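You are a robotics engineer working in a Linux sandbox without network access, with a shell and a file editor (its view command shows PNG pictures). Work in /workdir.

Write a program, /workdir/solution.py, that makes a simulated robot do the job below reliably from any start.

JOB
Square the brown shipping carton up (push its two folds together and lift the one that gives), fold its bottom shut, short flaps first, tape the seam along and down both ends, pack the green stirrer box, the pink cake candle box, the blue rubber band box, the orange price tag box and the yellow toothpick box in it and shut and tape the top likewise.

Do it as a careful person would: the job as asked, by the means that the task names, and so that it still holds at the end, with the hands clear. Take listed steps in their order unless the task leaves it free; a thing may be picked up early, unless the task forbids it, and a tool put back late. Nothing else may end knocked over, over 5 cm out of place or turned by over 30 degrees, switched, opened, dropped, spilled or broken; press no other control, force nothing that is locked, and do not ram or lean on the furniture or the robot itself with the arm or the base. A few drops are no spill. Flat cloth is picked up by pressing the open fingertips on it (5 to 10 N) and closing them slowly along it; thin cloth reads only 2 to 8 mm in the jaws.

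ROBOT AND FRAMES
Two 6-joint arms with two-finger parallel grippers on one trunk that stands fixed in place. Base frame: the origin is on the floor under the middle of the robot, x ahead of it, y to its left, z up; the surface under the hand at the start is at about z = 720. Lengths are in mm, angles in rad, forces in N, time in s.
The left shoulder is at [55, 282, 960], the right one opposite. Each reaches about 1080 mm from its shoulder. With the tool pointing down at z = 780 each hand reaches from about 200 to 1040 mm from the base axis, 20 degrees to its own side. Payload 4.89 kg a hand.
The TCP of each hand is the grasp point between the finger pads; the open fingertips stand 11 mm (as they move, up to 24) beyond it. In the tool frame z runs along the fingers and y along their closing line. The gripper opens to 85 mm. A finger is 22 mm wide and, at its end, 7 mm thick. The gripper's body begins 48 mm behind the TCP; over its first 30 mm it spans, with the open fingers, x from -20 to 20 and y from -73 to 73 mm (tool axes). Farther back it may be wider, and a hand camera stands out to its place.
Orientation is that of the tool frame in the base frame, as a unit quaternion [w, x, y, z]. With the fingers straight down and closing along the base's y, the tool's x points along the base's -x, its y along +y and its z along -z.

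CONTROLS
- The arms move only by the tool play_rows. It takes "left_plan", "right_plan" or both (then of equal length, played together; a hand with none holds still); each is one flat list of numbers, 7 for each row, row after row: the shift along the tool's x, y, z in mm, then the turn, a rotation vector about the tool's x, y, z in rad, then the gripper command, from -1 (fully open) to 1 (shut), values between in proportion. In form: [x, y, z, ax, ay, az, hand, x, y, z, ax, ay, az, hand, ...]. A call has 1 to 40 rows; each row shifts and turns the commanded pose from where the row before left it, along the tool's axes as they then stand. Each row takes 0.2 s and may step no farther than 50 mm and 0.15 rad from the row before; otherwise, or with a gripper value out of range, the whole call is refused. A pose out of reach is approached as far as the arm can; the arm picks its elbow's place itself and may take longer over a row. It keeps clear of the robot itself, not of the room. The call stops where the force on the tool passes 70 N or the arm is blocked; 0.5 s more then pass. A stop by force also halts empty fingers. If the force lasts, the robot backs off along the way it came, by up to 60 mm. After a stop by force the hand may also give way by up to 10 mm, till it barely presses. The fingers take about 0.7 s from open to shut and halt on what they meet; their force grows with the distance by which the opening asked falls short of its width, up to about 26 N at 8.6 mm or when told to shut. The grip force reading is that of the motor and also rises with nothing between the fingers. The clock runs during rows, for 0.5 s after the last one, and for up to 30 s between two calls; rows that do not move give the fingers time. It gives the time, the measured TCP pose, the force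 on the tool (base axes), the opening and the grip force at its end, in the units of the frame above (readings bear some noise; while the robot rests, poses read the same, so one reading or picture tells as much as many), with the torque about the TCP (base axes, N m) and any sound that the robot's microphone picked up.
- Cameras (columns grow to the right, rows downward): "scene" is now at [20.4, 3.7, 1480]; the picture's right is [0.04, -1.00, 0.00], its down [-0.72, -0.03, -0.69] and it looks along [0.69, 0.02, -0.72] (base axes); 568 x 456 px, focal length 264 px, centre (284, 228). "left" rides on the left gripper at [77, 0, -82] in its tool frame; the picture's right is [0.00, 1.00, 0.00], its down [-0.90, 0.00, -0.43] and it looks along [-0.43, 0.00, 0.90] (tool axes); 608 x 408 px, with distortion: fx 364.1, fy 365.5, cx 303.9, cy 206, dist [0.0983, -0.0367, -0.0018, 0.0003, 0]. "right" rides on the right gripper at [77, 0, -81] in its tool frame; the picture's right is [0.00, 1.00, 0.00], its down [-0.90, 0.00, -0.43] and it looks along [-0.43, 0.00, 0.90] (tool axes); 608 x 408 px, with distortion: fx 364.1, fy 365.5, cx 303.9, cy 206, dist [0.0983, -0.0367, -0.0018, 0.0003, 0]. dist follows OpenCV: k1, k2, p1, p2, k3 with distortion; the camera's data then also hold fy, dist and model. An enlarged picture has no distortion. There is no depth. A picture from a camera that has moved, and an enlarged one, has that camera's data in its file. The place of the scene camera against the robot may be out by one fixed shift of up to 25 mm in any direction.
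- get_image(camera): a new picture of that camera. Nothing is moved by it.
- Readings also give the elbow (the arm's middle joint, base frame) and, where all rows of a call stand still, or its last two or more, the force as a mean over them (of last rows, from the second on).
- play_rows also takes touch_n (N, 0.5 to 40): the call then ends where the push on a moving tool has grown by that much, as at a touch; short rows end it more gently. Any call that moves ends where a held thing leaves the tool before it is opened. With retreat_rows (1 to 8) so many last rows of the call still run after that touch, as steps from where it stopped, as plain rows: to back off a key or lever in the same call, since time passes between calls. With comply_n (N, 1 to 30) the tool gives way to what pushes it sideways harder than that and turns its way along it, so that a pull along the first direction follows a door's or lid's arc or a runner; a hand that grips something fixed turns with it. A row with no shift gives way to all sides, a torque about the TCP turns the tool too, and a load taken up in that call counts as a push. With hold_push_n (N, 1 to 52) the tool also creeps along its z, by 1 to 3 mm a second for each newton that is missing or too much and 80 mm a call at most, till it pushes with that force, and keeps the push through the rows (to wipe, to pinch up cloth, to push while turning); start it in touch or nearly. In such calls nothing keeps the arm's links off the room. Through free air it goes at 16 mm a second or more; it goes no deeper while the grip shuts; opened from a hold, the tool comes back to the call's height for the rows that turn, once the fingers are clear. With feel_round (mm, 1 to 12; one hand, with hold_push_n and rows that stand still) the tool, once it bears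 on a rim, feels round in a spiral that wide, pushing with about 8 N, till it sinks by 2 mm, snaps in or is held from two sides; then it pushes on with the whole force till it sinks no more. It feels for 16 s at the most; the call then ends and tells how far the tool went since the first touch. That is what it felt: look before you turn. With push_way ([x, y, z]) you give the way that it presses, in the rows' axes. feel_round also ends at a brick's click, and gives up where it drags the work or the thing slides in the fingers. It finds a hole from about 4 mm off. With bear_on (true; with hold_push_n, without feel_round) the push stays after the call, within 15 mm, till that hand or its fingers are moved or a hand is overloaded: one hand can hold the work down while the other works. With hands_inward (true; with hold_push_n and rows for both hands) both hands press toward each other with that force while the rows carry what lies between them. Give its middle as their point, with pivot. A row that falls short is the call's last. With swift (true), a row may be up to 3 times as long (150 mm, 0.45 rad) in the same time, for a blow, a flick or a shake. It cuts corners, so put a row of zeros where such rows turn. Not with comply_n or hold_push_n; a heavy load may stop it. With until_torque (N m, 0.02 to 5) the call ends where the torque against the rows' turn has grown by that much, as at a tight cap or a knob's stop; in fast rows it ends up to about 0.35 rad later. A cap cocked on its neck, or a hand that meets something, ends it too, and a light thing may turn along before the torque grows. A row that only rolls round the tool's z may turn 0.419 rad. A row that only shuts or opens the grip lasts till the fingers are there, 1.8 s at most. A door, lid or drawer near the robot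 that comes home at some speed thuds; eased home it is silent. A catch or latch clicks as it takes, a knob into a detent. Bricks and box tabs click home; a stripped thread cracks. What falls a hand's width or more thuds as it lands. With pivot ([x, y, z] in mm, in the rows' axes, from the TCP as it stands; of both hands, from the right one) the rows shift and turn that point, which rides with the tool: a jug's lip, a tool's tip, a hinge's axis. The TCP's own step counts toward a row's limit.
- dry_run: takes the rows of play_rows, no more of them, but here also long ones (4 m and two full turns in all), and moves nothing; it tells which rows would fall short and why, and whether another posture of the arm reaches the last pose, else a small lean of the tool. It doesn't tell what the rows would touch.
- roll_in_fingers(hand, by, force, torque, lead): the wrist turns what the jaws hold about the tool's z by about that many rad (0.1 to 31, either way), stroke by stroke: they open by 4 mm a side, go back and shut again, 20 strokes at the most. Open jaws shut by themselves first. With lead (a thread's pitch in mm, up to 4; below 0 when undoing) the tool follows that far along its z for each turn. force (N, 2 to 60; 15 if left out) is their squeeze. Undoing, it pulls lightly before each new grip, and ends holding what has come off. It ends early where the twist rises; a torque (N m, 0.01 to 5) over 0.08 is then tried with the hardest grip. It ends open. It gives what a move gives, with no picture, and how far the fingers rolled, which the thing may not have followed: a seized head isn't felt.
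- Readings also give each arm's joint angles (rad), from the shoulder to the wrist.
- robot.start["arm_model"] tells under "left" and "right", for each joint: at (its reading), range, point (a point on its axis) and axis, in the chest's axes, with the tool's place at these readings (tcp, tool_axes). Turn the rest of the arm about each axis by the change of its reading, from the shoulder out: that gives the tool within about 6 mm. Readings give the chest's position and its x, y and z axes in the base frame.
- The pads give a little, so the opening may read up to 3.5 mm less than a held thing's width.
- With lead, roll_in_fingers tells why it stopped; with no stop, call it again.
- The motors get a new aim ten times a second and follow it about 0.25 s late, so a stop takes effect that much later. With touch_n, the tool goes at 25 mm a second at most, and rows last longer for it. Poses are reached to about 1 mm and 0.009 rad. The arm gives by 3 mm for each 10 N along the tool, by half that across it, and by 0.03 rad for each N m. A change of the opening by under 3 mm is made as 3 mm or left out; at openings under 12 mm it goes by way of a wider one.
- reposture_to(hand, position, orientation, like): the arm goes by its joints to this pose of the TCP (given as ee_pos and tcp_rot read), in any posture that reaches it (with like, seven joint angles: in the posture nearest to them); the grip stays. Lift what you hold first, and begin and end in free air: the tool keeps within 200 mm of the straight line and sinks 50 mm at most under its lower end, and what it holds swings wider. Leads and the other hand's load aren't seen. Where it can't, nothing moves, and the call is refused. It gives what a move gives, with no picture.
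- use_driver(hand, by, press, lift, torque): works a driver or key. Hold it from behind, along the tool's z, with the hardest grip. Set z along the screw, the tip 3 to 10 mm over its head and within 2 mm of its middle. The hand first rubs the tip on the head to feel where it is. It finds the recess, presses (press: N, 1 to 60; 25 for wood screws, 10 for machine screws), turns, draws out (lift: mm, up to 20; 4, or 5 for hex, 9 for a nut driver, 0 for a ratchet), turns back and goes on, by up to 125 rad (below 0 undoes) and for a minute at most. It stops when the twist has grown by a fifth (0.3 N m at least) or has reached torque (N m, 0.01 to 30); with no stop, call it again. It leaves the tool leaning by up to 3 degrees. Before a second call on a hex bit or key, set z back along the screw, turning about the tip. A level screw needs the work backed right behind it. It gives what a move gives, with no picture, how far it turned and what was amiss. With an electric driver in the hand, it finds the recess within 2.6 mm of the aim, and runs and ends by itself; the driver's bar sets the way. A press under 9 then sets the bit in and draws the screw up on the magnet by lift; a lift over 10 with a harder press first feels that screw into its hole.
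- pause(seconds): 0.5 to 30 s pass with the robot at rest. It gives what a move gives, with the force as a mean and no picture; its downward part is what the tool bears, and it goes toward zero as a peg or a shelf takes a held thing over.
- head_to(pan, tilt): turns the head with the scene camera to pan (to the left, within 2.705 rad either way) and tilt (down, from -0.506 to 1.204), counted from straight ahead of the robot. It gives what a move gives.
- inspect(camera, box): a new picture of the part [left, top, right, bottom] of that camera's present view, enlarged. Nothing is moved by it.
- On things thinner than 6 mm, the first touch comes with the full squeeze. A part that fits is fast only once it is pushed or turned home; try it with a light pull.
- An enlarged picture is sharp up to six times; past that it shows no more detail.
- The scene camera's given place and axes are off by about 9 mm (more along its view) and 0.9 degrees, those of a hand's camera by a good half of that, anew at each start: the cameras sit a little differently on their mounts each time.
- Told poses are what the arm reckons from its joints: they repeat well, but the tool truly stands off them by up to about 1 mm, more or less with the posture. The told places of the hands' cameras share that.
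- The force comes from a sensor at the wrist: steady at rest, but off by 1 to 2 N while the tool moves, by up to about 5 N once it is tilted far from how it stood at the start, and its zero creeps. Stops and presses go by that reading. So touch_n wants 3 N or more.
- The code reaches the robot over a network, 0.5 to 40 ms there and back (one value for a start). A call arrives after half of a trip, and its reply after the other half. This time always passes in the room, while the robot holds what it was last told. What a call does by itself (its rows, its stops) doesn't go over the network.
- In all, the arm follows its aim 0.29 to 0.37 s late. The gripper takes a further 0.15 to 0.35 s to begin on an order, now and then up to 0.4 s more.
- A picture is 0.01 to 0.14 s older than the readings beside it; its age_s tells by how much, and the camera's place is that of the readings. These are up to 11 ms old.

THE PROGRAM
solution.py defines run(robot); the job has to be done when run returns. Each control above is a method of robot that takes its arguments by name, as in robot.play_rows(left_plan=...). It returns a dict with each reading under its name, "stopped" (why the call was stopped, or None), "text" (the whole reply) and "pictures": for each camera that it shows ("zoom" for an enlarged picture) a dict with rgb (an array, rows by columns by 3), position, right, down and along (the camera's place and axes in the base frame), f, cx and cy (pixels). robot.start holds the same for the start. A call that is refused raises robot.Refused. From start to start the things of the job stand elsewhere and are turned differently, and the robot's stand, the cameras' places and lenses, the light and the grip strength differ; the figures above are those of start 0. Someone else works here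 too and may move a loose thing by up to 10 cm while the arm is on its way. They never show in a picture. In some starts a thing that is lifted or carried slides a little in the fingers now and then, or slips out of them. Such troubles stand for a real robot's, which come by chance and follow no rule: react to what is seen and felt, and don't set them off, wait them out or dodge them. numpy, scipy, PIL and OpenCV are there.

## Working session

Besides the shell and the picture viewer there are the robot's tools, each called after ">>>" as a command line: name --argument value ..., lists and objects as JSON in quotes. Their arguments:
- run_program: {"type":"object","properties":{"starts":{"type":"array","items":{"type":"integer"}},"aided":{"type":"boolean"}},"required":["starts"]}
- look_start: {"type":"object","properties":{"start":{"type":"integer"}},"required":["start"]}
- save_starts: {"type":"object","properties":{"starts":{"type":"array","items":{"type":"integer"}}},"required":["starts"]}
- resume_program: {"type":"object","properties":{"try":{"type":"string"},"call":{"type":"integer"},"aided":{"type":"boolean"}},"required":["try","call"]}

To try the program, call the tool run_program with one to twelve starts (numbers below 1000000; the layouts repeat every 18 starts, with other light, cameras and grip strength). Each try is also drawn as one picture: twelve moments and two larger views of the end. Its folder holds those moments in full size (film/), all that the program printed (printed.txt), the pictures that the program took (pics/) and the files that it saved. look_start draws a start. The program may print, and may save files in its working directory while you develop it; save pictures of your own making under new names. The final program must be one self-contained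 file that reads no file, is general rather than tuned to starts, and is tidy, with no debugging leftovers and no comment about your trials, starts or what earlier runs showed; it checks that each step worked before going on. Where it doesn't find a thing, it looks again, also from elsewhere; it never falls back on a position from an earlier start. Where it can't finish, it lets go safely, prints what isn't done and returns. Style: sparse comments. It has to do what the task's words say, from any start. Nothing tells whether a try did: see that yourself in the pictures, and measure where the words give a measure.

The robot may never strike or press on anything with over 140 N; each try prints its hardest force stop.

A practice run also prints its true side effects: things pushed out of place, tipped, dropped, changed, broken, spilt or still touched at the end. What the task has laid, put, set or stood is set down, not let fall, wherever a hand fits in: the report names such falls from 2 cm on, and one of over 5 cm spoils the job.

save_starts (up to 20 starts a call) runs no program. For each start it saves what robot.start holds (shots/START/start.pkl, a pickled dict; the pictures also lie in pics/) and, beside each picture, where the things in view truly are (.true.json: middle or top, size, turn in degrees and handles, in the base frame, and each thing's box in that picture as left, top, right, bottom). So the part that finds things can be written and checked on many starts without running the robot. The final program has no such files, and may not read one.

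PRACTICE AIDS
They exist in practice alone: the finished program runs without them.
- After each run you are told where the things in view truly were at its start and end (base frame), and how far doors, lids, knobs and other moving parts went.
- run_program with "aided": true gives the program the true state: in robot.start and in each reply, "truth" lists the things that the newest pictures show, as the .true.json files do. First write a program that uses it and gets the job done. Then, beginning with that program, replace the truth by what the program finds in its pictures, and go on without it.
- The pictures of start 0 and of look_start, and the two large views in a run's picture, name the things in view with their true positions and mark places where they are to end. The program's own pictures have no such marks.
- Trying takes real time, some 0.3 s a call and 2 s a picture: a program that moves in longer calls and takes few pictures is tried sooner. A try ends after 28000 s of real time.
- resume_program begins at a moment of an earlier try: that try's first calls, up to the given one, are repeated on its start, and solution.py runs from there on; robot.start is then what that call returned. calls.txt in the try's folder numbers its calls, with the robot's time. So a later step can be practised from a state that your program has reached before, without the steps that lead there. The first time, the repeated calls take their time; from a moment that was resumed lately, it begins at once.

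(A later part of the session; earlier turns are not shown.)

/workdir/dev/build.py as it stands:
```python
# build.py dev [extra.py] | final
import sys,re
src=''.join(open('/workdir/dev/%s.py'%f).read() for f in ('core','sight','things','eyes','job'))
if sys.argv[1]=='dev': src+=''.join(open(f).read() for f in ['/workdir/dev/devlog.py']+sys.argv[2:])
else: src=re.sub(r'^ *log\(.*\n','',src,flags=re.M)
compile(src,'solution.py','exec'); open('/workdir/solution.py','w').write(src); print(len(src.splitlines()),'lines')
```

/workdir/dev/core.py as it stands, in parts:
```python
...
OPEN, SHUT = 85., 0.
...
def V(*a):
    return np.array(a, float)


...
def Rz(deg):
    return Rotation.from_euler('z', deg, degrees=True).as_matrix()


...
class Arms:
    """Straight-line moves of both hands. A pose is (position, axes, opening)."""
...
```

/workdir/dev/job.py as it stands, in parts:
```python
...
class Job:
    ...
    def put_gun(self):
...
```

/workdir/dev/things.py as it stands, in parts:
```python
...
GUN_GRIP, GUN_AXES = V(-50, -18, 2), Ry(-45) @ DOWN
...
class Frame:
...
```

>>> run_program --starts '[6034,6120,6140,6159,6179,6198,6217,6236,6256,6275,6296,6316]'

```text
start 6034: the program ran to its end; ended at 618 s after 380 calls; force stops 0; side effects: none; picture: runs/065_start6034/film.png
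truly, at the start (base frame, mm): brown shipping carton middle [849.0, -99.0, 722.0], turned -93.0 degrees; green stirrer box middle [709.0, 123.0, 747.0], turned -94.0 degrees; brown shipping carton inside top [805.0, -96.0, 793.0], turned -93.0 degrees; pink cake candle box middle [794.0, 120.0, 745.0], turned -88.0 degrees; blue rubber band box middle [828.0, -400.0, 749.0], turned -95.0 degrees; orange price tag box middle [875.0, 71.0, 746.0], turned -115.0 degrees; yellow toothpick box middle [739.0, -396.0, 747.0], turned -89.0 degrees; short goods board middle [787.0, -398.0, 726.0], turned -92.0 degrees; brown shipping carton right bottom flap middle [756.0, -269.0, 724.0], turned to -0.0 degrees (shut 90.0, open 0.0); brown shipping carton back bottom flap middle [754.0, -234.0, 731.0], turned to 0.0 degrees (shut 90.0, open 0.0); brown shipping carton right wall middle [839.0, -274.0, 724.0], turned to 2.0 degrees (shut 90.0, open 0.0); brown shipping carton back wall middle [841.0, -239.0, 731.0], turned to 178.0 degrees (shut 90.0, open 0.0); red tape gun middle [849.0, -576.0, 749.0], turned 4.0 degrees; long goods board middle [834.0, 118.0, 730.0], turned -92.0 degrees; brown shipping carton right top flap middle [921.0, -279.0, 724.0], turned to -0.0 degrees (shut 90.0, open 0.0); brown shipping carton back top flap middle [927.0, -244.0, 731.0], turned to 0.0 degrees (shut 90.0, open 0.0)
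truly, at the end (base frame, mm): brown shipping carton middle [749.0, -45.0, 772.0], turned -3.0 degrees; brown shipping carton front top flap middle [747.0, -81.0, 823.0], turned to 90.3 degrees (shut 90.0, open 0.0); long goods board middle [834.0, 118.0, 730.0], turned -92.0 degrees; red tape gun middle [855.0, -589.0, 749.0], turned -7.0 degrees; brown shipping carton left top flap middle [678.0, -112.0, 819.0], turned to 90.0 degrees (shut 90.0, open 0.0); brown shipping carton right top flap middle [820.0, -122.0, 819.0], turned to 90.0 degrees (shut 90.0, open 0.0); brown shipping carton back top flap middle [750.0, -153.0, 823.0], turned to 90.2 degrees (shut 90.0, open 0.0); brown shipping carton front bottom flap middle [747.0, -81.0, 722.0], turned to 90.0 degrees (shut 90.0, open 0.0); brown shipping carton left wall middle [642.0, -111.0, 772.0], turned to 87.3 degrees (shut 90.0, open 0.0); rubber ball middle [959.0, 114.0, 754.0], turned -92.0 degrees; brown shipping carton right wall middle [855.0, -123.0, 772.0], turned to 87.3 degrees (shut 90.0, open 0.0); short goods board middle [787.0, -398.0, 726.0], turned -92.0 degrees; brown shipping carton left bottom flap middle [678.0, -112.0, 725.0], turned to 89.7 degrees (shut 90.0, open 0.0); brown shipping carton back wall middle [748.0, -189.0, 772.0], turned to 92.7 degrees (shut 90.0, open 0.0)
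truly, parts that move: brown shipping carton right bottom flap turns from 90 (shut) to 0 (open) degrees: -0 at the start, -0 to 91.2 on the way, 89.7 at the end; brown shipping carton back bottom flap turns from 90 (shut) to 0 (open) degrees: 0 at the start, 0 to 90.4 on the way, 90 at the end; brown shipping carton right wall turns from 90 (shut) to 0 (open) degrees: 2 at the start, 2 to 90.2 on the way, 87.3 at the end; brown shipping carton back wall turns from 90 (shut) to 0 (open) degrees: 178 at the start, 45 to 178 on the way, 92.7 at the end; brown shipping carton right top flap turns from 90 (shut) to 0 (open) degrees: -0 at the start, -0 to 90.4 on the way, 90 at the end; brown shipping carton back top flap turns from 90 (shut) to 0 (open) degrees: 0 at the start, -94.5 to 90.3 on the way, 90.2 at the end; brown shipping carton left bottom flap turns from 90 (shut) to 0 (open) degrees: 0 at the start, 0 to 92.9 on the way, 89.7 at the end; brown shipping carton left wall turns from 90 (shut) to 0 (open) degrees: 2 at the start, 2 to 135 on the way, 87.3 at the end
The carton is packed, shut and taped.

start 6120: the program ran to its end; ended at 598 s after 370 calls; force stops 0; side effects: none; picture: runs/065_start6120/film.png
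truly, at the start (base frame, mm): brown shipping carton middle [739.0, 10.0, 722.0], turned -96.0 degrees; green stirrer box middle [625.0, 222.0, 747.0], turned -92.0 degrees; brown shipping carton inside top [695.0, 14.0, 793.0], turned -96.0 degrees; pink cake candle box middle [710.0, 222.0, 745.0], turned -86.0 degrees; blue rubber band box middle [755.0, -306.0, 749.0], turned -96.0 degrees; orange price tag box middle [792.0, 222.0, 746.0], turned -93.0 degrees; yellow toothpick box middle [665.0, -302.0, 747.0], turned -90.0 degrees; short goods board middle [713.0, -304.0, 726.0], turned -93.0 degrees; brown shipping carton right wall middle [722.0, -165.0, 724.0], turned to 2.0 degrees (shut 90.0, open 0.0); brown shipping carton right top flap middle [804.0, -172.0, 724.0], turned to -0.0 degrees (shut 90.0, open 0.0); brown shipping carton back wall middle [726.0, -129.0, 731.0], turned to 178.0 degrees (shut 90.0, open 0.0); red tape gun middle [758.0, -478.0, 749.0], turned 8.0 degrees; brown shipping carton back top flap middle [812.0, -138.0, 731.0], turned to 0.0 degrees (shut 90.0, open 0.0); brown shipping carton right bottom flap middle [640.0, -156.0, 724.0], turned to -0.0 degrees (shut 90.0, open 0.0); brown shipping carton back bottom flap middle [640.0, -121.0, 731.0], turned to 0.0 degrees (shut 90.0, open 0.0); long goods board middle [750.0, 222.0, 730.0], turned -90.0 degrees
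truly, at the end (base frame, mm): brown shipping carton middle [695.0, 20.0, 772.0], turned -3.0 degrees; brown shipping carton front top flap middle [693.0, -16.0, 823.0], turned to 90.3 degrees (shut 90.0, open 0.0); long goods board middle [750.0, 222.0, 730.0], turned -90.0 degrees; red tape gun middle [763.0, -494.0, 749.0], turned -7.0 degrees; brown shipping carton left top flap middle [624.0, -47.0, 819.0], turned to 90.0 degrees (shut 90.0, open 0.0); brown shipping carton right top flap middle [766.0, -57.0, 819.0], turned to 90.0 degrees (shut 90.0, open 0.0); rubber ball middle [875.0, 222.0, 754.0], turned -90.0 degrees; brown shipping carton back top flap middle [696.0, -88.0, 823.0], turned to 90.2 degrees (shut 90.0, open 0.0); brown shipping carton left wall middle [588.0, -47.0, 772.0], turned to 87.3 degrees (shut 90.0, open 0.0); brown shipping carton right wall middle [801.0, -58.0, 772.0], turned to 87.3 degrees (shut 90.0, open 0.0); short goods board middle [713.0, -304.0, 726.0], turned -93.0 degrees; brown shipping carton back wall middle [694.0, -124.0, 772.0], turned to 92.7 degrees (shut 90.0, open 0.0)
truly, parts that move: brown shipping carton right wall turns from 90 (shut) to 0 (open) degrees: 2 at the start, 2 to 135 on the way, 87.3 at the end; brown shipping carton right top flap turns from 90 (shut) to 0 (open) degrees: -0 at the start, -0 to 90.8 on the way, 90 at the end; brown shipping carton back wall turns from 90 (shut) to 0 (open) degrees: 178 at the start, 45 to 178 on the way, 92.7 at the end; brown shipping carton back top flap turns from 90 (shut) to 0 (open) degrees: 0 at the start, -95.3 to 90.4 on the way, 90.2 at the end; brown shipping carton right bottom flap turns from 90 (shut) to 0 (open) degrees: -0 at the start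, -0 to 92.9 on the way, 89.7 at the end; brown shipping carton back bottom flap turns from 90 (shut) to 0 (open) degrees: 0 at the start, 0 to 90.4 on the way, 90 at the end; brown shipping carton left bottom flap turns from 90 (shut) to 0 (open) degrees: 0 at the start, 0 to 92.4 on the way, 89.7 at the end; brown shipping carton left wall turns from 90 (shut) to 0 (open) degrees: 2 at the start, 2 to 135 on the way, 87.3 at the end
The carton is packed, shut and taped.

start 6140: the program ran to its end; ended at 611 s after 378 calls; force stops 0; side effects: none; picture: runs/065_start6140/film.png
truly, at the start (base frame, mm): brown shipping carton middle [763.0, 9.0, 722.0], turned -90.0 degrees; green stirrer box middle [623.0, 222.0, 747.0], turned -94.0 degrees; brown shipping carton inside top [718.0, 9.0, 793.0], turned -90.0 degrees; pink cake candle box middle [708.0, 219.0, 745.0], turned -88.0 degrees; blue rubber band box middle [718.0, -304.0, 749.0], turned -91.0 degrees; orange price tag box middle [862.0, 269.0, 746.0], turned 177.0 degrees; yellow toothpick box middle [628.0, -307.0, 747.0], turned -85.0 degrees; red tape gun middle [760.0, -473.0, 749.0], turned 10.0 degrees; short goods board middle [676.0, -306.0, 726.0], turned -88.0 degrees; brown shipping carton right bottom flap middle [680.0, -166.0, 724.0], turned to -0.0 degrees (shut 90.0, open 0.0); brown shipping carton right wall middle [762.0, -166.0, 724.0], turned to 2.0 degrees (shut 90.0, open 0.0); long goods board middle [748.0, 217.0, 730.0], turned -92.0 degrees; brown shipping carton back bottom flap middle [676.0, -131.0, 731.0], turned to 0.0 degrees (shut 90.0, open 0.0); brown shipping carton back wall middle [762.0, -131.0, 731.0], turned to 178.0 degrees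 (shut 90.0, open 0.0); brown shipping carton right top flap middle [845.0, -166.0, 724.0], turned to -0.0 degrees (shut 90.0, open 0.0); brown shipping carton back top flap middle [849.0, -131.0, 731.0], turned to 0.0 degrees (shut 90.0, open 0.0)
truly, at the end (base frame, mm): brown shipping carton middle [700.0, 17.0, 772.0], turned -4.0 degrees; brown shipping carton front top flap middle [697.0, -19.0, 823.0], turned to 90.3 degrees (shut 90.0, open 0.0); long goods board middle [748.0, 217.0, 730.0], turned -92.0 degrees; red tape gun middle [771.0, -491.0, 749.0], turned -6.0 degrees; brown shipping carton left top flap middle [627.0, -49.0, 819.0], turned to 90.0 degrees (shut 90.0, open 0.0); brown shipping carton right top flap middle [769.0, -61.0, 819.0], turned to 90.0 degrees (shut 90.0, open 0.0); rubber ball middle [873.0, 212.0, 754.0], turned -92.0 degrees; brown shipping carton back top flap middle [699.0, -91.0, 823.0], turned to 90.2 degrees (shut 90.0, open 0.0); brown shipping carton left wall middle [591.0, -48.0, 772.0], turned to 87.3 degrees (shut 90.0, open 0.0); brown shipping carton right wall middle [805.0, -62.0, 772.0], turned to 87.3 degrees (shut 90.0, open 0.0); short goods board middle [676.0, -306.0, 726.0], turned -88.0 degrees; brown shipping carton left bottom flap middle [627.0, -49.0, 725.0], turned to 89.7 degrees (shut 90.0, open 0.0); brown shipping carton back wall middle [696.0, -127.0, 772.0], turned to 92.7 degrees (shut 90.0, open 0.0)
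truly, parts that move: brown shipping carton right bottom flap turns from 90 (shut) to 0 (open) degrees: -0 at the start, -0 to 91.1 on the way, 89.7 at the end; brown shipping carton right wall turns from 90 (shut) to 0 (open) degrees: 2 at the start, 2 to 134.4 on the way, 87.3 at the end; brown shipping carton back bottom flap turns from 90 (shut) to 0 (open) degrees: 0 at the start, 0 to 90.4 on the way, 90 at the end; brown shipping carton back wall turns from 90 (shut) to 0 (open) degrees: 178 at the start, 45.6 to 178 on the way, 92.7 at the end; brown shipping carton right top flap turns from 90 (shut) to 0 (open) degrees: -0 at the start, -0 to 91.2 on the way, 90 at the end; brown shipping carton back top flap turns from 90 (shut) to 0 (open) degrees: 0 at the start, -94.5 to 90.3 on the way, 90.2 at the end; brown shipping carton left bottom flap turns from 90 (shut) to 0 (open) degrees: 0 at the start, 0 to 93.4 on the way, 89.7 at the end; brown shipping carton left wall turns from 90 (shut) to 0 (open) degrees: 2 at the start, 2 to 134.4 on the way, 87.3 at the end
The carton is packed, shut and taped.

start 6159: the program ran to its end; ended at 614 s after 376 calls; force stops 0; side effects: none; picture: runs/065_start6159/film.png
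truly, at the start (base frame, mm): brown shipping carton middle [736.0, 7.0, 722.0], turned -92.0 degrees; green stirrer box middle [618.0, 225.0, 747.0], turned -96.0 degrees; brown shipping carton inside top [691.0, 8.0, 793.0], turned -92.0 degrees; pink cake candle box middle [702.0, 219.0, 745.0], turned -90.0 degrees; blue rubber band box middle [711.0, -306.0, 749.0], turned -87.0 degrees; orange price tag box middle [809.0, 297.0, 744.0], turned -56.0 degrees; yellow toothpick box middle [622.0, -316.0, 747.0], turned -81.0 degrees; brown shipping carton left bottom flap middle [654.0, 44.0, 728.0], turned to 0.0 degrees (shut 90.0, open 0.0); short goods board middle [670.0, -311.0, 726.0], turned -84.0 degrees; brown shipping carton front bottom flap middle [649.0, 9.0, 722.0], turned to 0.0 degrees (shut 90.0, open 0.0); long goods board middle [742.0, 217.0, 730.0], turned -94.0 degrees; brown shipping carton right bottom flap middle [648.0, -166.0, 724.0], turned to -0.0 degrees (shut 90.0, open 0.0); brown shipping carton back bottom flap middle [645.0, -131.0, 731.0], turned to 0.0 degrees (shut 90.0, open 0.0); brown shipping carton left wall middle [737.0, 42.0, 728.0], turned to 2.0 degrees (shut 90.0, open 0.0); brown shipping carton right wall middle [730.0, -169.0, 724.0], turned to 2.0 degrees (shut 90.0, open 0.0); brown shipping carton back wall middle [731.0, -133.0, 731.0], turned to 178.0 degrees (shut 90.0, open 0.0)
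truly, at the end (base frame, mm): brown shipping carton middle [693.0, 14.0, 772.0], turned -3.0 degrees; green stirrer box middle [740.0, -62.0, 742.0], turned -93.0 degrees; brown shipping carton front top flap middle [691.0, -22.0, 823.0], turned to 90.3 degrees (shut 90.0, open 0.0); long goods board middle [742.0, 217.0, 730.0], turned -94.0 degrees; red tape gun middle [756.0, -491.0, 749.0], turned -5.0 degrees; brown shipping carton left top flap middle [621.0, -53.0, 819.0], turned to 90.0 degrees (shut 90.0, open 0.0); brown shipping carton right top flap middle [763.0, -63.0, 819.0], turned to 90.0 degrees (shut 90.0, open 0.0); rubber ball middle [867.0, 208.0, 754.0], turned -94.0 degrees; brown shipping carton back top flap middle [694.0, -94.0, 823.0], turned to 90.2 degrees (shut 90.0, open 0.0); brown shipping carton left wall middle [586.0, -53.0, 772.0], turned to 87.3 degrees (shut 90.0, open 0.0); short goods board middle [671.0, -311.0, 726.0], turned -84.0 degrees; brown shipping carton right wall middle [799.0, -64.0, 772.0], turned to 87.3 degrees (shut 90.0, open 0.0); brown shipping carton left bottom flap middle [621.0, -53.0, 725.0], turned to 89.7 degrees (shut 90.0, open 0.0); brown shipping carton back wall middle [692.0, -130.0, 772.0], turned to 92.7 degrees (shut 90.0, open 0.0)
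truly, parts that move: brown shipping carton left bottom flap turns from 90 (shut) to 0 (open) degrees: 0 at the start, 0 to 93.6 on the way, 89.7 at the end; brown shipping carton front bottom flap turns from 90 (shut) to 0 (open) degrees: 0 at the start, 0 to 90.3 on the way, 90 at the end; brown shipping carton right bottom flap turns from 90 (shut) to 0 (open) degrees: -0 at the start, -0 to 92.2 on the way, 89.7 at the end; brown shipping carton back bottom flap turns from 90 (shut) to 0 (open) degrees: 0 at the start, 0 to 90.4 on the way, 90 at the end; brown shipping carton left wall turns from 90 (shut) to 0 (open) degrees: 2 at the start, 2 to 134.6 on the way, 87.3 at the end; brown shipping carton right wall turns from 90 (shut) to 0 (open) degrees: 2 at the start, 2 to 134.6 on the way, 87.3 at the end; brown shipping carton back wall turns from 90 (shut) to 0 (open) degrees: 178 at the start, 45.4 to 178 on the way, 92.7 at the end; brown shipping carton back top flap turns from 90 (shut) to 0 (open) degrees: 0 at the start, -98.3 to 90.4 on the way, 90.2 at the end
The carton is packed, shut and taped.

start 6179: the program ran to its end; ended at 619 s after 379 calls; force stops 0; side effects: none; picture: runs/065_start6179/film.png
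truly, at the start (base frame, mm): brown shipping carton middle [754.0, 24.0, 722.0], turned -88.0 degrees; green stirrer box middle [675.0, 222.0, 747.0], turned -92.0 degrees; brown shipping carton inside top [710.0, 22.0, 793.0], turned -88.0 degrees; pink cake candle box middle [760.0, 222.0, 745.0], turned -86.0 degrees; blue rubber band box middle [753.0, -305.0, 749.0], turned -96.0 degrees; orange price tag box middle [842.0, 222.0, 746.0], turned -93.0 degrees; yellow toothpick box middle [663.0, -301.0, 747.0], turned -90.0 degrees; short goods board middle [711.0, -303.0, 726.0], turned -93.0 degrees; long goods board middle [800.0, 222.0, 730.0], turned -90.0 degrees; brown shipping carton right bottom flap middle [677.0, -154.0, 724.0], turned to -0.0 degrees (shut 90.0, open 0.0); brown shipping carton right wall middle [760.0, -151.0, 724.0], turned to 2.0 degrees (shut 90.0, open 0.0); brown shipping carton back bottom flap middle [672.0, -119.0, 731.0], turned to 0.0 degrees (shut 90.0, open 0.0); brown shipping carton back wall middle [759.0, -116.0, 731.0], turned to 178.0 degrees (shut 90.0, open 0.0); red tape gun middle [810.0, -473.0, 749.0], turned 10.0 degrees; brown shipping carton right top flap middle [842.0, -148.0, 724.0], turned to -0.0 degrees (shut 90.0, open 0.0); brown shipping carton left bottom flap middle [671.0, 56.0, 728.0], turned to 0.0 degrees (shut 90.0, open 0.0)
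truly, at the end (base frame, mm): brown shipping carton middle [705.0, 20.0, 772.0], turned -3.0 degrees; brown shipping carton front top flap middle [703.0, -16.0, 823.0], turned to 90.3 degrees (shut 90.0, open 0.0); red tape gun middle [822.0, -490.0, 749.0], turned -5.0 degrees; brown shipping carton left top flap middle [633.0, -46.0, 819.0], turned to 90.0 degrees (shut 90.0, open 0.0); long goods board middle [800.0, 222.0, 730.0], turned -90.0 degrees; brown shipping carton right top flap middle [775.0, -58.0, 819.0], turned to 90.0 degrees (shut 90.0, open 0.0); brown shipping carton back top flap middle [705.0, -88.0, 823.0], turned to 90.2 degrees (shut 90.0, open 0.0); brown shipping carton front bottom flap middle [703.0, -16.0, 722.0], turned to 90.0 degrees (shut 90.0, open 0.0); brown shipping carton left wall middle [598.0, -46.0, 772.0], turned to 87.3 degrees (shut 90.0, open 0.0); brown shipping carton right wall middle [811.0, -59.0, 772.0], turned to 87.3 degrees (shut 90.0, open 0.0); rubber ball middle [925.0, 222.0, 754.0], turned -90.0 degrees; short goods board middle [713.0, -302.0, 726.0], turned -94.0 degrees; brown shipping carton left bottom flap middle [633.0, -46.0, 725.0], turned to 89.7 degrees (shut 90.0, open 0.0); brown shipping carton back wall middle [703.0, -124.0, 772.0], turned to 92.7 degrees (shut 90.0, open 0.0)
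truly, parts that move: brown shipping carton right bottom flap turns from 90 (shut) to 0 (open) degrees: -0 at the start, -0 to 91 on the way, 89.7 at the end; brown shipping carton right wall turns from 90 (shut) to 0 (open) degrees: 2 at the start, 2 to 134.3 on the way, 87.3 at the end; brown shipping carton back bottom flap turns from 90 (shut) to 0 (open) degrees: 0 at the start, 0 to 90.4 on the way, 90 at the end; brown shipping carton back wall turns from 90 (shut) to 0 (open) degrees: 178 at the start, 45.7 to 178 on the way, 92.7 at the end; brown shipping carton right top flap turns from 90 (shut) to 0 (open) degrees: -0 at the start, -0 to 90 on the way, 90 at the end; brown shipping carton left bottom flap turns from 90 (shut) to 0 (open) degrees: 0 at the start, 0 to 90.8 on the way, 89.7 at the end; brown shipping carton left wall turns from 90 (shut) to 0 (open) degrees: 2 at the start, 2 to 134.3 on the way, 87.3 at the end; brown shipping carton left top flap turns from 90 (shut) to 0 (open) degrees: 0 at the start, 0 to 90 on the way, 90 at the end
The carton is packed, shut and taped.

start 6198: the program ran to its end; ended at 627 s after 381 calls; force stops 0; side effects: none; picture: runs/065_start6198/film.png
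truly, at the start (base frame, mm): brown shipping carton middle [703.0, -7.0, 722.0], turned -96.0 degrees; green stirrer box middle [615.0, 234.0, 747.0], turned 109.0 degrees; brown shipping carton inside top [659.0, -2.0, 793.0], turned -96.0 degrees; pink cake candle box middle [697.0, 256.0, 745.0], turned -86.0 degrees; blue rubber band box middle [747.0, -319.0, 749.0], turned -90.0 degrees; orange price tag box middle [774.0, 188.0, 746.0], turned 87.0 degrees; yellow toothpick box middle [657.0, -324.0, 747.0], turned -84.0 degrees; long goods board middle [752.0, 211.0, 730.0], turned -86.0 degrees; brown shipping carton back bottom flap middle [601.0, -136.0, 731.0], turned to 0.0 degrees (shut 90.0, open 0.0); rubber ball middle [877.0, 219.0, 754.0], turned -86.0 degrees; brown shipping carton left bottom flap middle [625.0, 37.0, 728.0], turned to 0.0 degrees (shut 90.0, open 0.0); brown shipping carton left wall middle [707.0, 28.0, 728.0], turned to 2.0 degrees (shut 90.0, open 0.0); brown shipping carton back wall middle [687.0, -146.0, 731.0], turned to 178.0 degrees (shut 90.0, open 0.0); short goods board middle [705.0, -321.0, 726.0], turned -87.0 degrees; brown shipping carton front bottom flap middle [617.0, 3.0, 722.0], turned to 0.0 degrees (shut 90.0, open 0.0); brown shipping carton left top flap middle [789.0, 19.0, 728.0], turned to 0.0 degrees (shut 90.0, open 0.0)
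truly, at the end (base frame, mm): brown shipping carton middle [691.0, 8.0, 772.0], turned -4.0 degrees; green stirrer box middle [737.0, -66.0, 742.0], turned 87.0 degrees; brown shipping carton front top flap middle [689.0, -28.0, 823.0], turned to 90.3 degrees (shut 90.0, open 0.0); red tape gun middle [766.0, -489.0, 749.0], turned -6.0 degrees; long goods board middle [752.0, 211.0, 730.0], turned -86.0 degrees; brown shipping carton left top flap middle [619.0, -58.0, 819.0], turned to 90.0 degrees (shut 90.0, open 0.0); brown shipping carton right top flap middle [761.0, -70.0, 819.0], turned to 90.0 degrees (shut 90.0, open 0.0); brown shipping carton back top flap middle [690.0, -100.0, 823.0], turned to 90.2 degrees (shut 90.0, open 0.0); rubber ball middle [877.0, 219.0, 754.0], turned -86.0 degrees; short goods board middle [705.0, -321.0, 726.0], turned -87.0 degrees; brown shipping carton left wall middle [583.0, -57.0, 772.0], turned to 87.3 degrees (shut 90.0, open 0.0); brown shipping carton right wall middle [796.0, -71.0, 772.0], turned to 87.3 degrees (shut 90.0, open 0.0); brown shipping carton back wall middle [688.0, -136.0, 772.0], turned to 92.7 degrees (shut 90.0, open 0.0); shipping carton leaflet middle [996.0, -116.0, 853.0], turned -85.0 degrees
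truly, parts that move: brown shipping carton back bottom flap turns from 90 (shut) to 0 (open) degrees: 0 at the start, 0 to 90.4 on the way, 90 at the end; brown shipping carton left bottom flap turns from 90 (shut) to 0 (open) degrees: 0 at the start, 0 to 94 on the way, 89.7 at the end; brown shipping carton left wall turns from 90 (shut) to 0 (open) degrees: 2 at the start, 2 to 135 on the way, 87.3 at the end; brown shipping carton back wall turns from 90 (shut) to 0 (open) degrees: 178 at the start, 45 to 178 on the way, 92.7 at the end; brown shipping carton front bottom flap turns from 90 (shut) to 0 (open) degrees: 0 at the start, 0 to 90.3 on the way, 90 at the end; brown shipping carton left top flap turns from 90 (shut) to 0 (open) degrees: 0 at the start, 0 to 90.7 on the way, 90 at the end; brown shipping carton right bottom flap turns from 90 (shut) to 0 (open) degrees: -0 at the start, -0 to 90.9 on the way, 89.7 at the end; brown shipping carton back top flap turns from 90 (shut) to 0 (open) degrees: 0 at the start, -96.9 to 90.3 on the way, 90.2 at the end
The carton is packed, shut and taped.

start 6217: the program ran to its end; ended at 595 s after 376 calls; force stops 0; side effects: none; picture: runs/065_start6217/film.png
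truly, at the start (base frame, mm): brown shipping carton middle [780.0, 2.0, 722.0], turned -90.0 degrees; green stirrer box middle [668.0, 237.0, 747.0], turned -95.0 degrees; brown shipping carton inside top [735.0, 2.0, 793.0], turned -90.0 degrees; pink cake candle box middle [753.0, 232.0, 745.0], turned -89.0 degrees; blue rubber band box middle [789.0, -304.0, 749.0], turned -86.0 degrees; orange price tag box middle [826.0, 173.0, 746.0], turned 111.0 degrees; yellow toothpick box middle [699.0, -315.0, 747.0], turned -80.0 degrees; brown shipping carton back bottom flap middle [694.0, -138.0, 731.0], turned to 0.0 degrees (shut 90.0, open 0.0); short goods board middle [747.0, -309.0, 726.0], turned -83.0 degrees; long goods board middle [793.0, 229.0, 730.0], turned -93.0 degrees; brown shipping carton back wall middle [780.0, -138.0, 731.0], turned to 178.0 degrees (shut 90.0, open 0.0); brown shipping carton left bottom flap middle [698.0, 37.0, 728.0], turned to 0.0 degrees (shut 90.0, open 0.0); brown shipping carton front bottom flap middle [694.0, 2.0, 722.0], turned to 0.0 degrees (shut 90.0, open 0.0); brown shipping carton left wall middle [780.0, 37.0, 728.0], turned to 2.0 degrees (shut 90.0, open 0.0); brown shipping carton back top flap middle [866.0, -138.0, 731.0], turned to 0.0 degrees (shut 90.0, open 0.0); rubber ball middle [918.0, 222.0, 754.0], turned -93.0 degrees
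truly, at the end (base frame, mm): brown shipping carton middle [705.0, 24.0, 772.0], turned -2.0 degrees; brown shipping carton front top flap middle [704.0, -12.0, 823.0], turned to 90.3 degrees (shut 90.0, open 0.0); red tape gun middle [808.0, -504.0, 749.0], turned -6.0 degrees; long goods board middle [793.0, 229.0, 730.0], turned -93.0 degrees; brown shipping carton left top flap middle [635.0, -44.0, 819.0], turned to 90.0 degrees (shut 90.0, open 0.0); brown shipping carton right top flap middle [778.0, -52.0, 819.0], turned to 90.0 degrees (shut 90.0, open 0.0); brown shipping carton back top flap middle [709.0, -84.0, 823.0], turned to 90.2 degrees (shut 90.0, open 0.0); brown shipping carton front bottom flap middle [704.0, -12.0, 722.0], turned to 90.0 degrees (shut 90.0, open 0.0); brown shipping carton left wall middle [600.0, -45.0, 772.0], turned to 87.3 degrees (shut 90.0, open 0.0); rubber ball middle [918.0, 222.0, 754.0], turned -93.0 degrees; brown shipping carton right wall middle [813.0, -51.0, 772.0], turned to 87.3 degrees (shut 90.0, open 0.0); short goods board middle [747.0, -309.0, 726.0], turned -83.0 degrees; brown shipping carton back wall middle [707.0, -120.0, 772.0], turned to 92.7 degrees (shut 90.0, open 0.0)
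truly, parts that move: brown shipping carton back bottom flap turns from 90 (shut) to 0 (open) degrees: 0 at the start, 0 to 90.4 on the way, 90 at the end; brown shipping carton back wall turns from 90 (shut) to 0 (open) degrees: 178 at the start, 45 to 178 on the way, 92.7 at the end; brown shipping carton left bottom flap turns from 90 (shut) to 0 (open) degrees: 0 at the start, 0 to 92.2 on the way, 89.7 at the end; brown shipping carton front bottom flap turns from 90 (shut) to 0 (open) degrees: 0 at the start, 0 to 90.3 on the way, 90 at the end; brown shipping carton left wall turns from 90 (shut) to 0 (open) degrees: 2 at the start, 2 to 135 on the way, 87.3 at the end; brown shipping carton back top flap turns from 90 (shut) to 0 (open) degrees: 0 at the start, -97.9 to 90.3 on the way, 90.2 at the end; brown shipping carton right bottom flap turns from 90 (shut) to 0 (open) degrees: -0 at the start, -0 to 91.6 on the way, 89.7 at the end; brown shipping carton right wall turns from 90 (shut) to 0 (open) degrees: 2 at the start, 2 to 135 on the way, 87.3 at the end
The carton is packed, shut and taped.

start 6236: the program ran to its end; ended at 621 s after 384 calls; force stops 0; side effects: none; picture: runs/065_start6236/film.png
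truly, at the start (base frame, mm): brown shipping carton middle [812.0, -48.0, 722.0], turned -99.0 degrees; green stirrer box middle [661.0, 172.0, 747.0], turned -95.0 degrees; brown shipping carton inside top [768.0, -40.0, 793.0], turned -99.0 degrees; pink cake candle box middle [745.0, 168.0, 745.0], turned -89.0 degrees; blue rubber band box middle [816.0, -357.0, 749.0], turned -97.0 degrees; orange price tag box middle [826.0, 216.0, 746.0], turned 113.0 degrees; yellow toothpick box middle [726.0, -352.0, 747.0], turned -91.0 degrees; long goods board middle [785.0, 166.0, 730.0], turned -93.0 degrees; brown shipping carton right bottom flap middle [703.0, -207.0, 724.0], turned to -0.0 degrees (shut 90.0, open 0.0); brown shipping carton back bottom flap middle [704.0, -172.0, 731.0], turned to 0.0 degrees (shut 90.0, open 0.0); short goods board middle [774.0, -355.0, 726.0], turned -94.0 degrees; brown shipping carton right wall middle [784.0, -221.0, 724.0], turned to 2.0 degrees (shut 90.0, open 0.0); brown shipping carton back wall middle [789.0, -186.0, 731.0], turned to 178.0 degrees (shut 90.0, open 0.0); brown shipping carton left bottom flap middle [736.0, 0.0, 728.0], turned to 0.0 degrees (shut 90.0, open 0.0); rubber ball middle [910.0, 160.0, 754.0], turned -93.0 degrees; red tape gun middle [794.0, -518.0, 749.0], turned 7.0 degrees
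truly, at the end (base frame, mm): brown shipping carton middle [712.0, -33.0, 772.0], turned -3.0 degrees; brown shipping carton front top flap middle [710.0, -69.0, 823.0], turned to 90.3 degrees (shut 90.0, open 0.0); red tape gun middle [800.0, -534.0, 749.0], turned -8.0 degrees; long goods board middle [785.0, 166.0, 730.0], turned -93.0 degrees; brown shipping carton left top flap middle [640.0, -99.0, 819.0], turned to 90.0 degrees (shut 90.0, open 0.0); brown shipping carton right top flap middle [782.0, -110.0, 819.0], turned to 90.0 degrees (shut 90.0, open 0.0); brown shipping carton back top flap middle [712.0, -141.0, 823.0], turned to 90.2 degrees (shut 90.0, open 0.0); brown shipping carton front bottom flap middle [710.0, -69.0, 722.0], turned to 90.0 degrees (shut 90.0, open 0.0); rubber ball middle [910.0, 160.0, 754.0], turned -93.0 degrees; brown shipping carton left wall middle [604.0, -99.0, 772.0], turned to 87.3 degrees (shut 90.0, open 0.0); short goods board middle [774.0, -355.0, 726.0], turned -94.0 degrees; brown shipping carton right wall middle [818.0, -111.0, 772.0], turned to 87.3 degrees (shut 90.0, open 0.0); brown shipping carton left bottom flap middle [640.0, -99.0, 725.0], turned to 89.7 degrees (shut 90.0, open 0.0); brown shipping carton back wall middle [710.0, -177.0, 772.0], turned to 92.7 degrees (shut 90.0, open 0.0)
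truly, parts that move: brown shipping carton right bottom flap turns from 90 (shut) to 0 (open) degrees: -0 at the start, -0 to 91.4 on the way, 89.7 at the end; brown shipping carton back bottom flap turns from 90 (shut) to 0 (open) degrees: 0 at the start, 0 to 90.4 on the way, 90 at the end; brown shipping carton right wall turns from 90 (shut) to 0 (open) degrees: 2 at the start, 2 to 135 on the way, 87.3 at the end; brown shipping carton back wall turns from 90 (shut) to 0 (open) degrees: 178 at the start, 45 to 178 on the way, 92.7 at the end; brown shipping carton left bottom flap turns from 90 (shut) to 0 (open) degrees: 0 at the start, 0 to 93.5 on the way, 89.7 at the end; brown shipping carton front bottom flap turns from 90 (shut) to 0 (open) degrees: 0 at the start, 0 to 90.3 on the way, 90 at the end; brown shipping carton right top flap turns from 90 (shut) to 0 (open) degrees: -0 at the start, -0 to 91.2 on the way, 90 at the end; brown shipping carton left wall turns from 90 (shut) to 0 (open) degrees: 2 at the start, 2 to 135 on the way, 87.3 at the end
The carton is packed, shut and taped.

start 6256: the program ran to its end; ended at 607 s after 381 calls; force stops 0; side effects: none; picture: runs/065_start6256/film.png
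truly, at the start (base frame, mm): brown shipping carton middle [731.0, 14.0, 722.0], turned -99.0 degrees; green stirrer box middle [626.0, 227.0, 747.0], turned -93.0 degrees; brown shipping carton inside top [687.0, 21.0, 793.0], turned -99.0 degrees; pink cake candle box middle [711.0, 225.0, 745.0], turned -87.0 degrees; blue rubber band box middle [735.0, -312.0, 749.0], turned -92.0 degrees; orange price tag box middle [793.0, 223.0, 746.0], turned -94.0 degrees; yellow toothpick box middle [645.0, -313.0, 747.0], turned -86.0 degrees; short goods board middle [693.0, -313.0, 726.0], turned -89.0 degrees; red tape gun middle [766.0, -489.0, 749.0], turned 12.0 degrees; brown shipping carton right wall middle [703.0, -159.0, 724.0], turned to 2.0 degrees (shut 90.0, open 0.0); brown shipping carton right top flap middle [785.0, -172.0, 724.0], turned to -0.0 degrees (shut 90.0, open 0.0); brown shipping carton right bottom flap middle [622.0, -146.0, 724.0], turned to -0.0 degrees (shut 90.0, open 0.0); brown shipping carton back wall middle [709.0, -124.0, 731.0], turned to 178.0 degrees (shut 90.0, open 0.0); brown shipping carton back top flap middle [794.0, -138.0, 731.0], turned to 0.0 degrees (shut 90.0, open 0.0); brown shipping carton back bottom flap middle [624.0, -111.0, 731.0], turned to 0.0 degrees (shut 90.0, open 0.0); brown shipping carton left bottom flap middle [655.0, 62.0, 728.0], turned to 0.0 degrees (shut 90.0, open 0.0)
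truly, at the end (base frame, mm): brown shipping carton middle [692.0, 16.0, 772.0], turned -3.0 degrees; brown shipping carton front top flap middle [690.0, -20.0, 823.0], turned to 90.3 degrees (shut 90.0, open 0.0); red tape gun middle [774.0, -507.0, 749.0], turned -4.0 degrees; long goods board middle [751.0, 224.0, 730.0], turned -91.0 degrees; brown shipping carton left top flap middle [620.0, -51.0, 819.0], turned to 90.0 degrees (shut 90.0, open 0.0); brown shipping carton right top flap middle [762.0, -61.0, 819.0], turned to 90.0 degrees (shut 90.0, open 0.0); brown shipping carton back top flap middle [692.0, -92.0, 823.0], turned to 90.2 degrees (shut 90.0, open 0.0); rubber ball middle [876.0, 221.0, 754.0], turned -91.0 degrees; brown shipping carton left wall middle [584.0, -50.0, 772.0], turned to 87.3 degrees (shut 90.0, open 0.0); brown shipping carton right wall middle [798.0, -61.0, 772.0], turned to 87.3 degrees (shut 90.0, open 0.0); short goods board middle [693.0, -313.0, 726.0], turned -89.0 degrees; brown shipping carton left bottom flap middle [620.0, -51.0, 725.0], turned to 89.7 degrees (shut 90.0, open 0.0); brown shipping carton back wall middle [691.0, -128.0, 772.0], turned to 92.7 degrees (shut 90.0, open 0.0)
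truly, parts that move: brown shipping carton right wall turns from 90 (shut) to 0 (open) degrees: 2 at the start, 2 to 134.5 on the way, 87.3 at the end; brown shipping carton right top flap turns from 90 (shut) to 0 (open) degrees: -0 at the start, -0 to 90.6 on the way, 90 at the end; brown shipping carton right bottom flap turns from 90 (shut) to 0 (open) degrees: -0 at the start, -0 to 91.4 on the way, 89.7 at the end; brown shipping carton back wall turns from 90 (shut) to 0 (open) degrees: 178 at the start, 45.5 to 178 on the way, 92.7 at the end; brown shipping carton back top flap turns from 90 (shut) to 0 (open) degrees: 0 at the start, -95.5 to 90.3 on the way, 90.2 at the end; brown shipping carton back bottom flap turns from 90 (shut) to 0 (open) degrees: 0 at the start, 0 to 90.4 on the way, 90 at the end; brown shipping carton left bottom flap turns from 90 (shut) to 0 (open) degrees: 0 at the start, 0 to 91.7 on the way, 89.7 at the end; brown shipping carton left wall turns from 90 (shut) to 0 (open) degrees: 2 at the start, 2 to 134.5 on the way, 87.3 at the end
The carton is packed, shut and taped.

start 6275: the program ran to its end; ended at 616 s after 372 calls; force stops 0; side effects: none; picture: runs/065_start6275/film.png
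truly, at the start (base frame, mm): brown shipping carton middle [780.0, 2.0, 722.0], turned -90.0 degrees; green stirrer box middle [672.0, 233.0, 747.0], turned -99.0 degrees; brown shipping carton inside top [735.0, 2.0, 793.0], turned -90.0 degrees; pink cake candle box middle [756.0, 223.0, 745.0], turned -93.0 degrees; blue rubber band box middle [810.0, -313.0, 749.0], turned -100.0 degrees; orange price tag box middle [861.0, 296.0, 744.0], turned -93.0 degrees; yellow toothpick box middle [721.0, -302.0, 747.0], turned -94.0 degrees; brown shipping carton back bottom flap middle [694.0, -138.0, 731.0], turned to 0.0 degrees (shut 90.0, open 0.0); long goods board middle [796.0, 218.0, 730.0], turned -97.0 degrees; brown shipping carton back wall middle [780.0, -138.0, 731.0], turned to 178.0 degrees (shut 90.0, open 0.0); brown shipping carton left bottom flap middle [698.0, 37.0, 728.0], turned to 0.0 degrees (shut 90.0, open 0.0); short goods board middle [768.0, -308.0, 726.0], turned -97.0 degrees; brown shipping carton front bottom flap middle [694.0, 2.0, 722.0], turned to 0.0 degrees (shut 90.0, open 0.0); brown shipping carton left wall middle [780.0, 37.0, 728.0], turned to 2.0 degrees (shut 90.0, open 0.0); brown shipping carton back top flap middle [866.0, -138.0, 731.0], turned to 0.0 degrees (shut 90.0, open 0.0)
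truly, at the end (base frame, mm): brown shipping carton middle [704.0, 18.0, 772.0], turned -4.0 degrees; brown shipping carton front top flap middle [701.0, -17.0, 823.0], turned to 90.3 degrees (shut 90.0, open 0.0); red tape gun middle [812.0, -493.0, 749.0], turned -5.0 degrees; long goods board middle [796.0, 218.0, 730.0], turned -97.0 degrees; brown shipping carton left top flap middle [631.0, -47.0, 819.0], turned to 90.0 degrees (shut 90.0, open 0.0); brown shipping carton right top flap middle [773.0, -60.0, 819.0], turned to 90.0 degrees (shut 90.0, open 0.0); brown shipping carton back top flap middle [703.0, -90.0, 823.0], turned to 90.2 degrees (shut 90.0, open 0.0); brown shipping carton front bottom flap middle [701.0, -17.0, 722.0], turned to 90.0 degrees (shut 90.0, open 0.0); brown shipping carton left wall middle [595.0, -46.0, 772.0], turned to 87.3 degrees (shut 90.0, open 0.0); short goods board middle [768.0, -308.0, 726.0], turned -97.0 degrees; rubber ball middle [920.0, 204.0, 754.0], turned -97.0 degrees; brown shipping carton right wall middle [809.0, -61.0, 772.0], turned to 87.3 degrees (shut 90.0, open 0.0); brown shipping carton left bottom flap middle [631.0, -47.0, 725.0], turned to 89.7 degrees (shut 90.0, open 0.0); brown shipping carton back wall middle [700.0, -125.0, 772.0], turned to 92.7 degrees (shut 90.0, open 0.0)
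truly, parts that move: brown shipping carton back bottom flap turns from 90 (shut) to 0 (open) degrees: 0 at the start, 0 to 90.4 on the way, 90 at the end; brown shipping carton back wall turns from 90 (shut) to 0 (open) degrees: 178 at the start, 45.5 to 178 on the way, 92.7 at the end; brown shipping carton left bottom flap turns from 90 (shut) to 0 (open) degrees: 0 at the start, 0 to 93.2 on the way, 89.7 at the end; brown shipping carton front bottom flap turns from 90 (shut) to 0 (open) degrees: 0 at the start, 0 to 90.3 on the way, 90 at the end; brown shipping carton left wall turns from 90 (shut) to 0 (open) degrees: 2 at the start, 2 to 134.5 on the way, 87.3 at the end; brown shipping carton back top flap turns from 90 (shut) to 0 (open) degrees: 0 at the start, -95.8 to 90.4 on the way, 90.2 at the end; brown shipping carton right bottom flap turns from 90 (shut) to 0 (open) degrees: -0 at the start, -0 to 90.6 on the way, 89.7 at the end; brown shipping carton right wall turns from 90 (shut) to 0 (open) degrees: 2 at the start, 2 to 134.5 on the way, 87.3 at the end
The carton is packed, shut and taped.

start 6296: the program ran to its end; ended at 607 s after 376 calls; force stops 0; side effects: none; picture: runs/065_start6296/film.png
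truly, at the start (base frame, mm): brown shipping carton middle [769.0, 6.0, 722.0], turned -93.0 degrees; green stirrer box middle [611.0, 241.0, 747.0], turned -76.0 degrees; brown shipping carton inside top [725.0, 9.0, 793.0], turned -93.0 degrees; pink cake candle box middle [710.0, 222.0, 745.0], turned -86.0 degrees; blue rubber band box middle [759.0, -325.0, 749.0], turned -99.0 degrees; orange price tag box middle [792.0, 222.0, 746.0], turned -93.0 degrees; yellow toothpick box middle [670.0, -315.0, 747.0], turned -93.0 degrees; brown shipping carton left bottom flap middle [689.0, 46.0, 728.0], turned to 0.0 degrees (shut 90.0, open 0.0); short goods board middle [717.0, -320.0, 726.0], turned -96.0 degrees; long goods board middle [750.0, 222.0, 730.0], turned -90.0 degrees; brown shipping carton right bottom flap middle [677.0, -164.0, 724.0], turned to -0.0 degrees (shut 90.0, open 0.0); brown shipping carton front bottom flap middle [683.0, 11.0, 722.0], turned to 0.0 degrees (shut 90.0, open 0.0); brown shipping carton back bottom flap middle [675.0, -129.0, 731.0], turned to 0.0 degrees (shut 90.0, open 0.0); brown shipping carton right wall middle [759.0, -169.0, 724.0], turned to 2.0 degrees (shut 90.0, open 0.0); brown shipping carton back wall middle [761.0, -134.0, 731.0], turned to 178.0 degrees (shut 90.0, open 0.0); brown shipping carton left wall middle [771.0, 41.0, 728.0], turned to 2.0 degrees (shut 90.0, open 0.0)
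truly, at the end (base frame, mm): brown shipping carton middle [695.0, 12.0, 772.0], turned -4.0 degrees; green stirrer box middle [741.0, -62.0, 742.0], turned -94.0 degrees; brown shipping carton front top flap middle [693.0, -23.0, 823.0], turned to 90.2 degrees (shut 90.0, open 0.0); red tape gun middle [755.0, -501.0, 749.0], turned -7.0 degrees; long goods board middle [750.0, 222.0, 730.0], turned -90.0 degrees; brown shipping carton left top flap middle [622.0, -53.0, 819.0], turned to 89.9 degrees (shut 90.0, open 0.0); brown shipping carton right top flap middle [764.0, -66.0, 819.0], turned to 89.9 degrees (shut 90.0, open 0.0); brown shipping carton back top flap middle [694.0, -96.0, 823.0], turned to 90.1 degrees (shut 90.0, open 0.0); rubber ball middle [875.0, 222.0, 754.0], turned -90.0 degrees; brown shipping carton left wall middle [587.0, -52.0, 772.0], turned to 87.3 degrees (shut 90.0, open 0.0); short goods board middle [717.0, -320.0, 726.0], turned -96.0 degrees; brown shipping carton right wall middle [800.0, -67.0, 772.0], turned to 87.3 degrees (shut 90.0, open 0.0); brown shipping carton left bottom flap middle [622.0, -53.0, 725.0], turned to 89.7 degrees (shut 90.0, open 0.0); brown shipping carton back wall middle [691.0, -131.0, 772.0], turned to 92.7 degrees (shut 90.0, open 0.0)
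truly, parts that move: brown shipping carton left bottom flap turns from 90 (shut) to 0 (open) degrees: 0 at the start, 0 to 93.6 on the way, 89.7 at the end; brown shipping carton right bottom flap turns from 90 (shut) to 0 (open) degrees: -0 at the start, -0 to 91.2 on the way, 89.7 at the end; brown shipping carton front bottom flap turns from 90 (shut) to 0 (open) degrees: 0 at the start, 0 to 90.3 on the way, 90 at the end; brown shipping carton back bottom flap turns from 90 (shut) to 0 (open) degrees: 0 at the start, 0 to 90.4 on the way, 90 at the end; brown shipping carton right wall turns from 90 (shut) to 0 (open) degrees: 2 at the start, 2 to 135 on the way, 87.3 at the end; brown shipping carton back wall turns from 90 (shut) to 0 (open) degrees: 178 at the start, 45 to 178 on the way, 92.7 at the end; brown shipping carton left wall turns from 90 (shut) to 0 (open) degrees: 2 at the start, 2 to 135 on the way, 87.3 at the end; brown shipping carton back top flap turns from 90 (shut) to 0 (open) degrees: 0 at the start, -96 to 90.4 on the way, 90.1 at the end
The carton is packed, shut and taped.

start 6316: the program ran to its end; ended at 623 s after 383 calls; force stops 0; side effects: none; picture: runs/065_start6316/film.png
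truly, at the start (base frame, mm): brown shipping carton middle [793.0, -46.0, 722.0], turned -89.0 degrees; green stirrer box middle [662.0, 178.0, 747.0], turned -94.0 degrees; brown shipping carton inside top [749.0, -47.0, 793.0], turned -89.0 degrees; pink cake candle box middle [747.0, 176.0, 745.0], turned -88.0 degrees; blue rubber band box middle [764.0, -378.0, 749.0], turned -95.0 degrees; orange price tag box middle [829.0, 174.0, 746.0], turned -95.0 degrees; yellow toothpick box middle [674.0, -376.0, 747.0], turned -89.0 degrees; short goods board middle [722.0, -377.0, 726.0], turned -92.0 degrees; brown shipping carton right bottom flap middle [714.0, -223.0, 724.0], turned to -0.0 degrees (shut 90.0, open 0.0); red tape gun middle [804.0, -539.0, 749.0], turned 10.0 degrees; long goods board middle [787.0, 175.0, 730.0], turned -92.0 degrees; brown shipping carton right wall middle [796.0, -222.0, 724.0], turned to 2.0 degrees (shut 90.0, open 0.0); brown shipping carton back bottom flap middle [709.0, -188.0, 731.0], turned to 0.0 degrees (shut 90.0, open 0.0); brown shipping carton left bottom flap middle [710.0, -13.0, 728.0], turned to 0.0 degrees (shut 90.0, open 0.0); brown shipping carton back wall middle [796.0, -186.0, 731.0], turned to 178.0 degrees (shut 90.0, open 0.0); brown shipping carton front bottom flap middle [707.0, -48.0, 722.0], turned to 0.0 degrees (shut 90.0, open 0.0)
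truly, at the end (base frame, mm): brown shipping carton middle [709.0, -40.0, 772.0], turned -4.0 degrees; brown shipping carton front top flap middle [707.0, -76.0, 823.0], turned to 90.3 degrees (shut 90.0, open 0.0); red tape gun middle [811.0, -555.0, 749.0], turned -6.0 degrees; long goods board middle [787.0, 175.0, 730.0], turned -92.0 degrees; brown shipping carton left top flap middle [636.0, -106.0, 819.0], turned to 90.0 degrees (shut 90.0, open 0.0); brown shipping carton right top flap middle [778.0, -118.0, 819.0], turned to 90.0 degrees (shut 90.0, open 0.0); brown shipping carton back top flap middle [708.0, -148.0, 823.0], turned to 90.2 degrees (shut 90.0, open 0.0); brown shipping carton front bottom flap middle [707.0, -76.0, 722.0], turned to 90.0 degrees (shut 90.0, open 0.0); brown shipping carton left wall middle [601.0, -105.0, 772.0], turned to 87.3 degrees (shut 90.0, open 0.0); rubber ball middle [912.0, 171.0, 754.0], turned -92.0 degrees; short goods board middle [722.0, -377.0, 726.0], turned -92.0 degrees; brown shipping carton right wall middle [814.0, -119.0, 772.0], turned to 87.3 degrees (shut 90.0, open 0.0); brown shipping carton left bottom flap middle [636.0, -106.0, 725.0], turned to 89.7 degrees (shut 90.0, open 0.0); brown shipping carton back wall middle [706.0, -184.0, 772.0], turned to 92.7 degrees (shut 90.0, open 0.0)
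truly, parts that move: brown shipping carton right bottom flap turns from 90 (shut) to 0 (open) degrees: -0 at the start, -0 to 91 on the way, 89.7 at the end; brown shipping carton right wall turns from 90 (shut) to 0 (open) degrees: 2 at the start, 2 to 134.3 on the way, 87.3 at the end; brown shipping carton back bottom flap turns from 90 (shut) to 0 (open) degrees: 0 at the start, 0 to 90.4 on the way, 90 at the end; brown shipping carton left bottom flap turns from 90 (shut) to 0 (open) degrees: 0 at the start, 0 to 92.8 on the way, 89.7 at the end; brown shipping carton back wall turns from 90 (shut) to 0 (open) degrees: 178 at the start, 45.7 to 178 on the way, 92.7 at the end; brown shipping carton front bottom flap turns from 90 (shut) to 0 (open) degrees: 0 at the start, 0 to 90.3 on the way, 90 at the end; brown shipping carton left wall turns from 90 (shut) to 0 (open) degrees: 2 at the start, 2 to 134.3 on the way, 87.3 at the end; brown shipping carton back top flap turns from 90 (shut) to 0 (open) degrees: 0 at the start, -94.4 to 90.3 on the way, 90.2 at the end
The carton is packed, shut and taped.
```

```bash
cd /workdir; grep -E "survey" runs/064_start6034/log.txt; awk '$2>=162 && $2<=186' runs/064_start6034/calls.txt | tr '\n' ';'; grep -h "gun down\|sag" runs/065_*/log.txt | awk '/sag/{print $3}' | sed 's/(np.float64(//; s/),//' | cut -c1-5 | sort -n | tr '\n' ' '
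cat > dev/x12.py <<'E'
# dev only: put_gun from a resumed moment
def MAIN(robot):
    job=Job.__new__(Job); STATE['job']=job; a=job.arms=Arms(robot); a.aim['right']=a.aim['right'][:2]+(SHUT,)
    gun=Frame((847.7,-577.6,749),4.1); p,R=gun(*GUN_GRIP),Rz(-7)@GUN_AXES
    job.gun_way=[(p,R),(p+V(0,0,50),R),(p+V(20,60,95),R),a.aim['right'][:2]]
    job.put_gun(); print('\n'.join(l[:120] for l in LOG))
E
python3 dev/build.py dev dev/x12.py
```

```text
18 survey 646.0 -118.0 (array([ 844.3, -576.3,  749. ]), np.float64(2.4624923991363232))
102 162.8 s play_rows;103 164.3 s play_rows;104 165.4 s play_rows;105 166.5 s play_rows;106 170.2 s play_rows;107 171.1 s play_rows;108 172.1 s pause;109 172.2 s inspect;110 173.3 s play_rows;111 174.4 s pause;112 174.4 s inspect;113 179.2 s play_rows;114 180.8 s play_rows;115 181.9 s play_rows;116 183.0 s play_rows;117 184.5 s play_rows;-1.34 -0.90 -0.30 -0.30 -0.14 0.300 0.300 0.301 0.447 0.450 0.585 0.900 1.480 1.776 2.063 2.219 2.242 2.258 2.383 2.533 2.681 2.690 2.719 4.349 1582 lines
```

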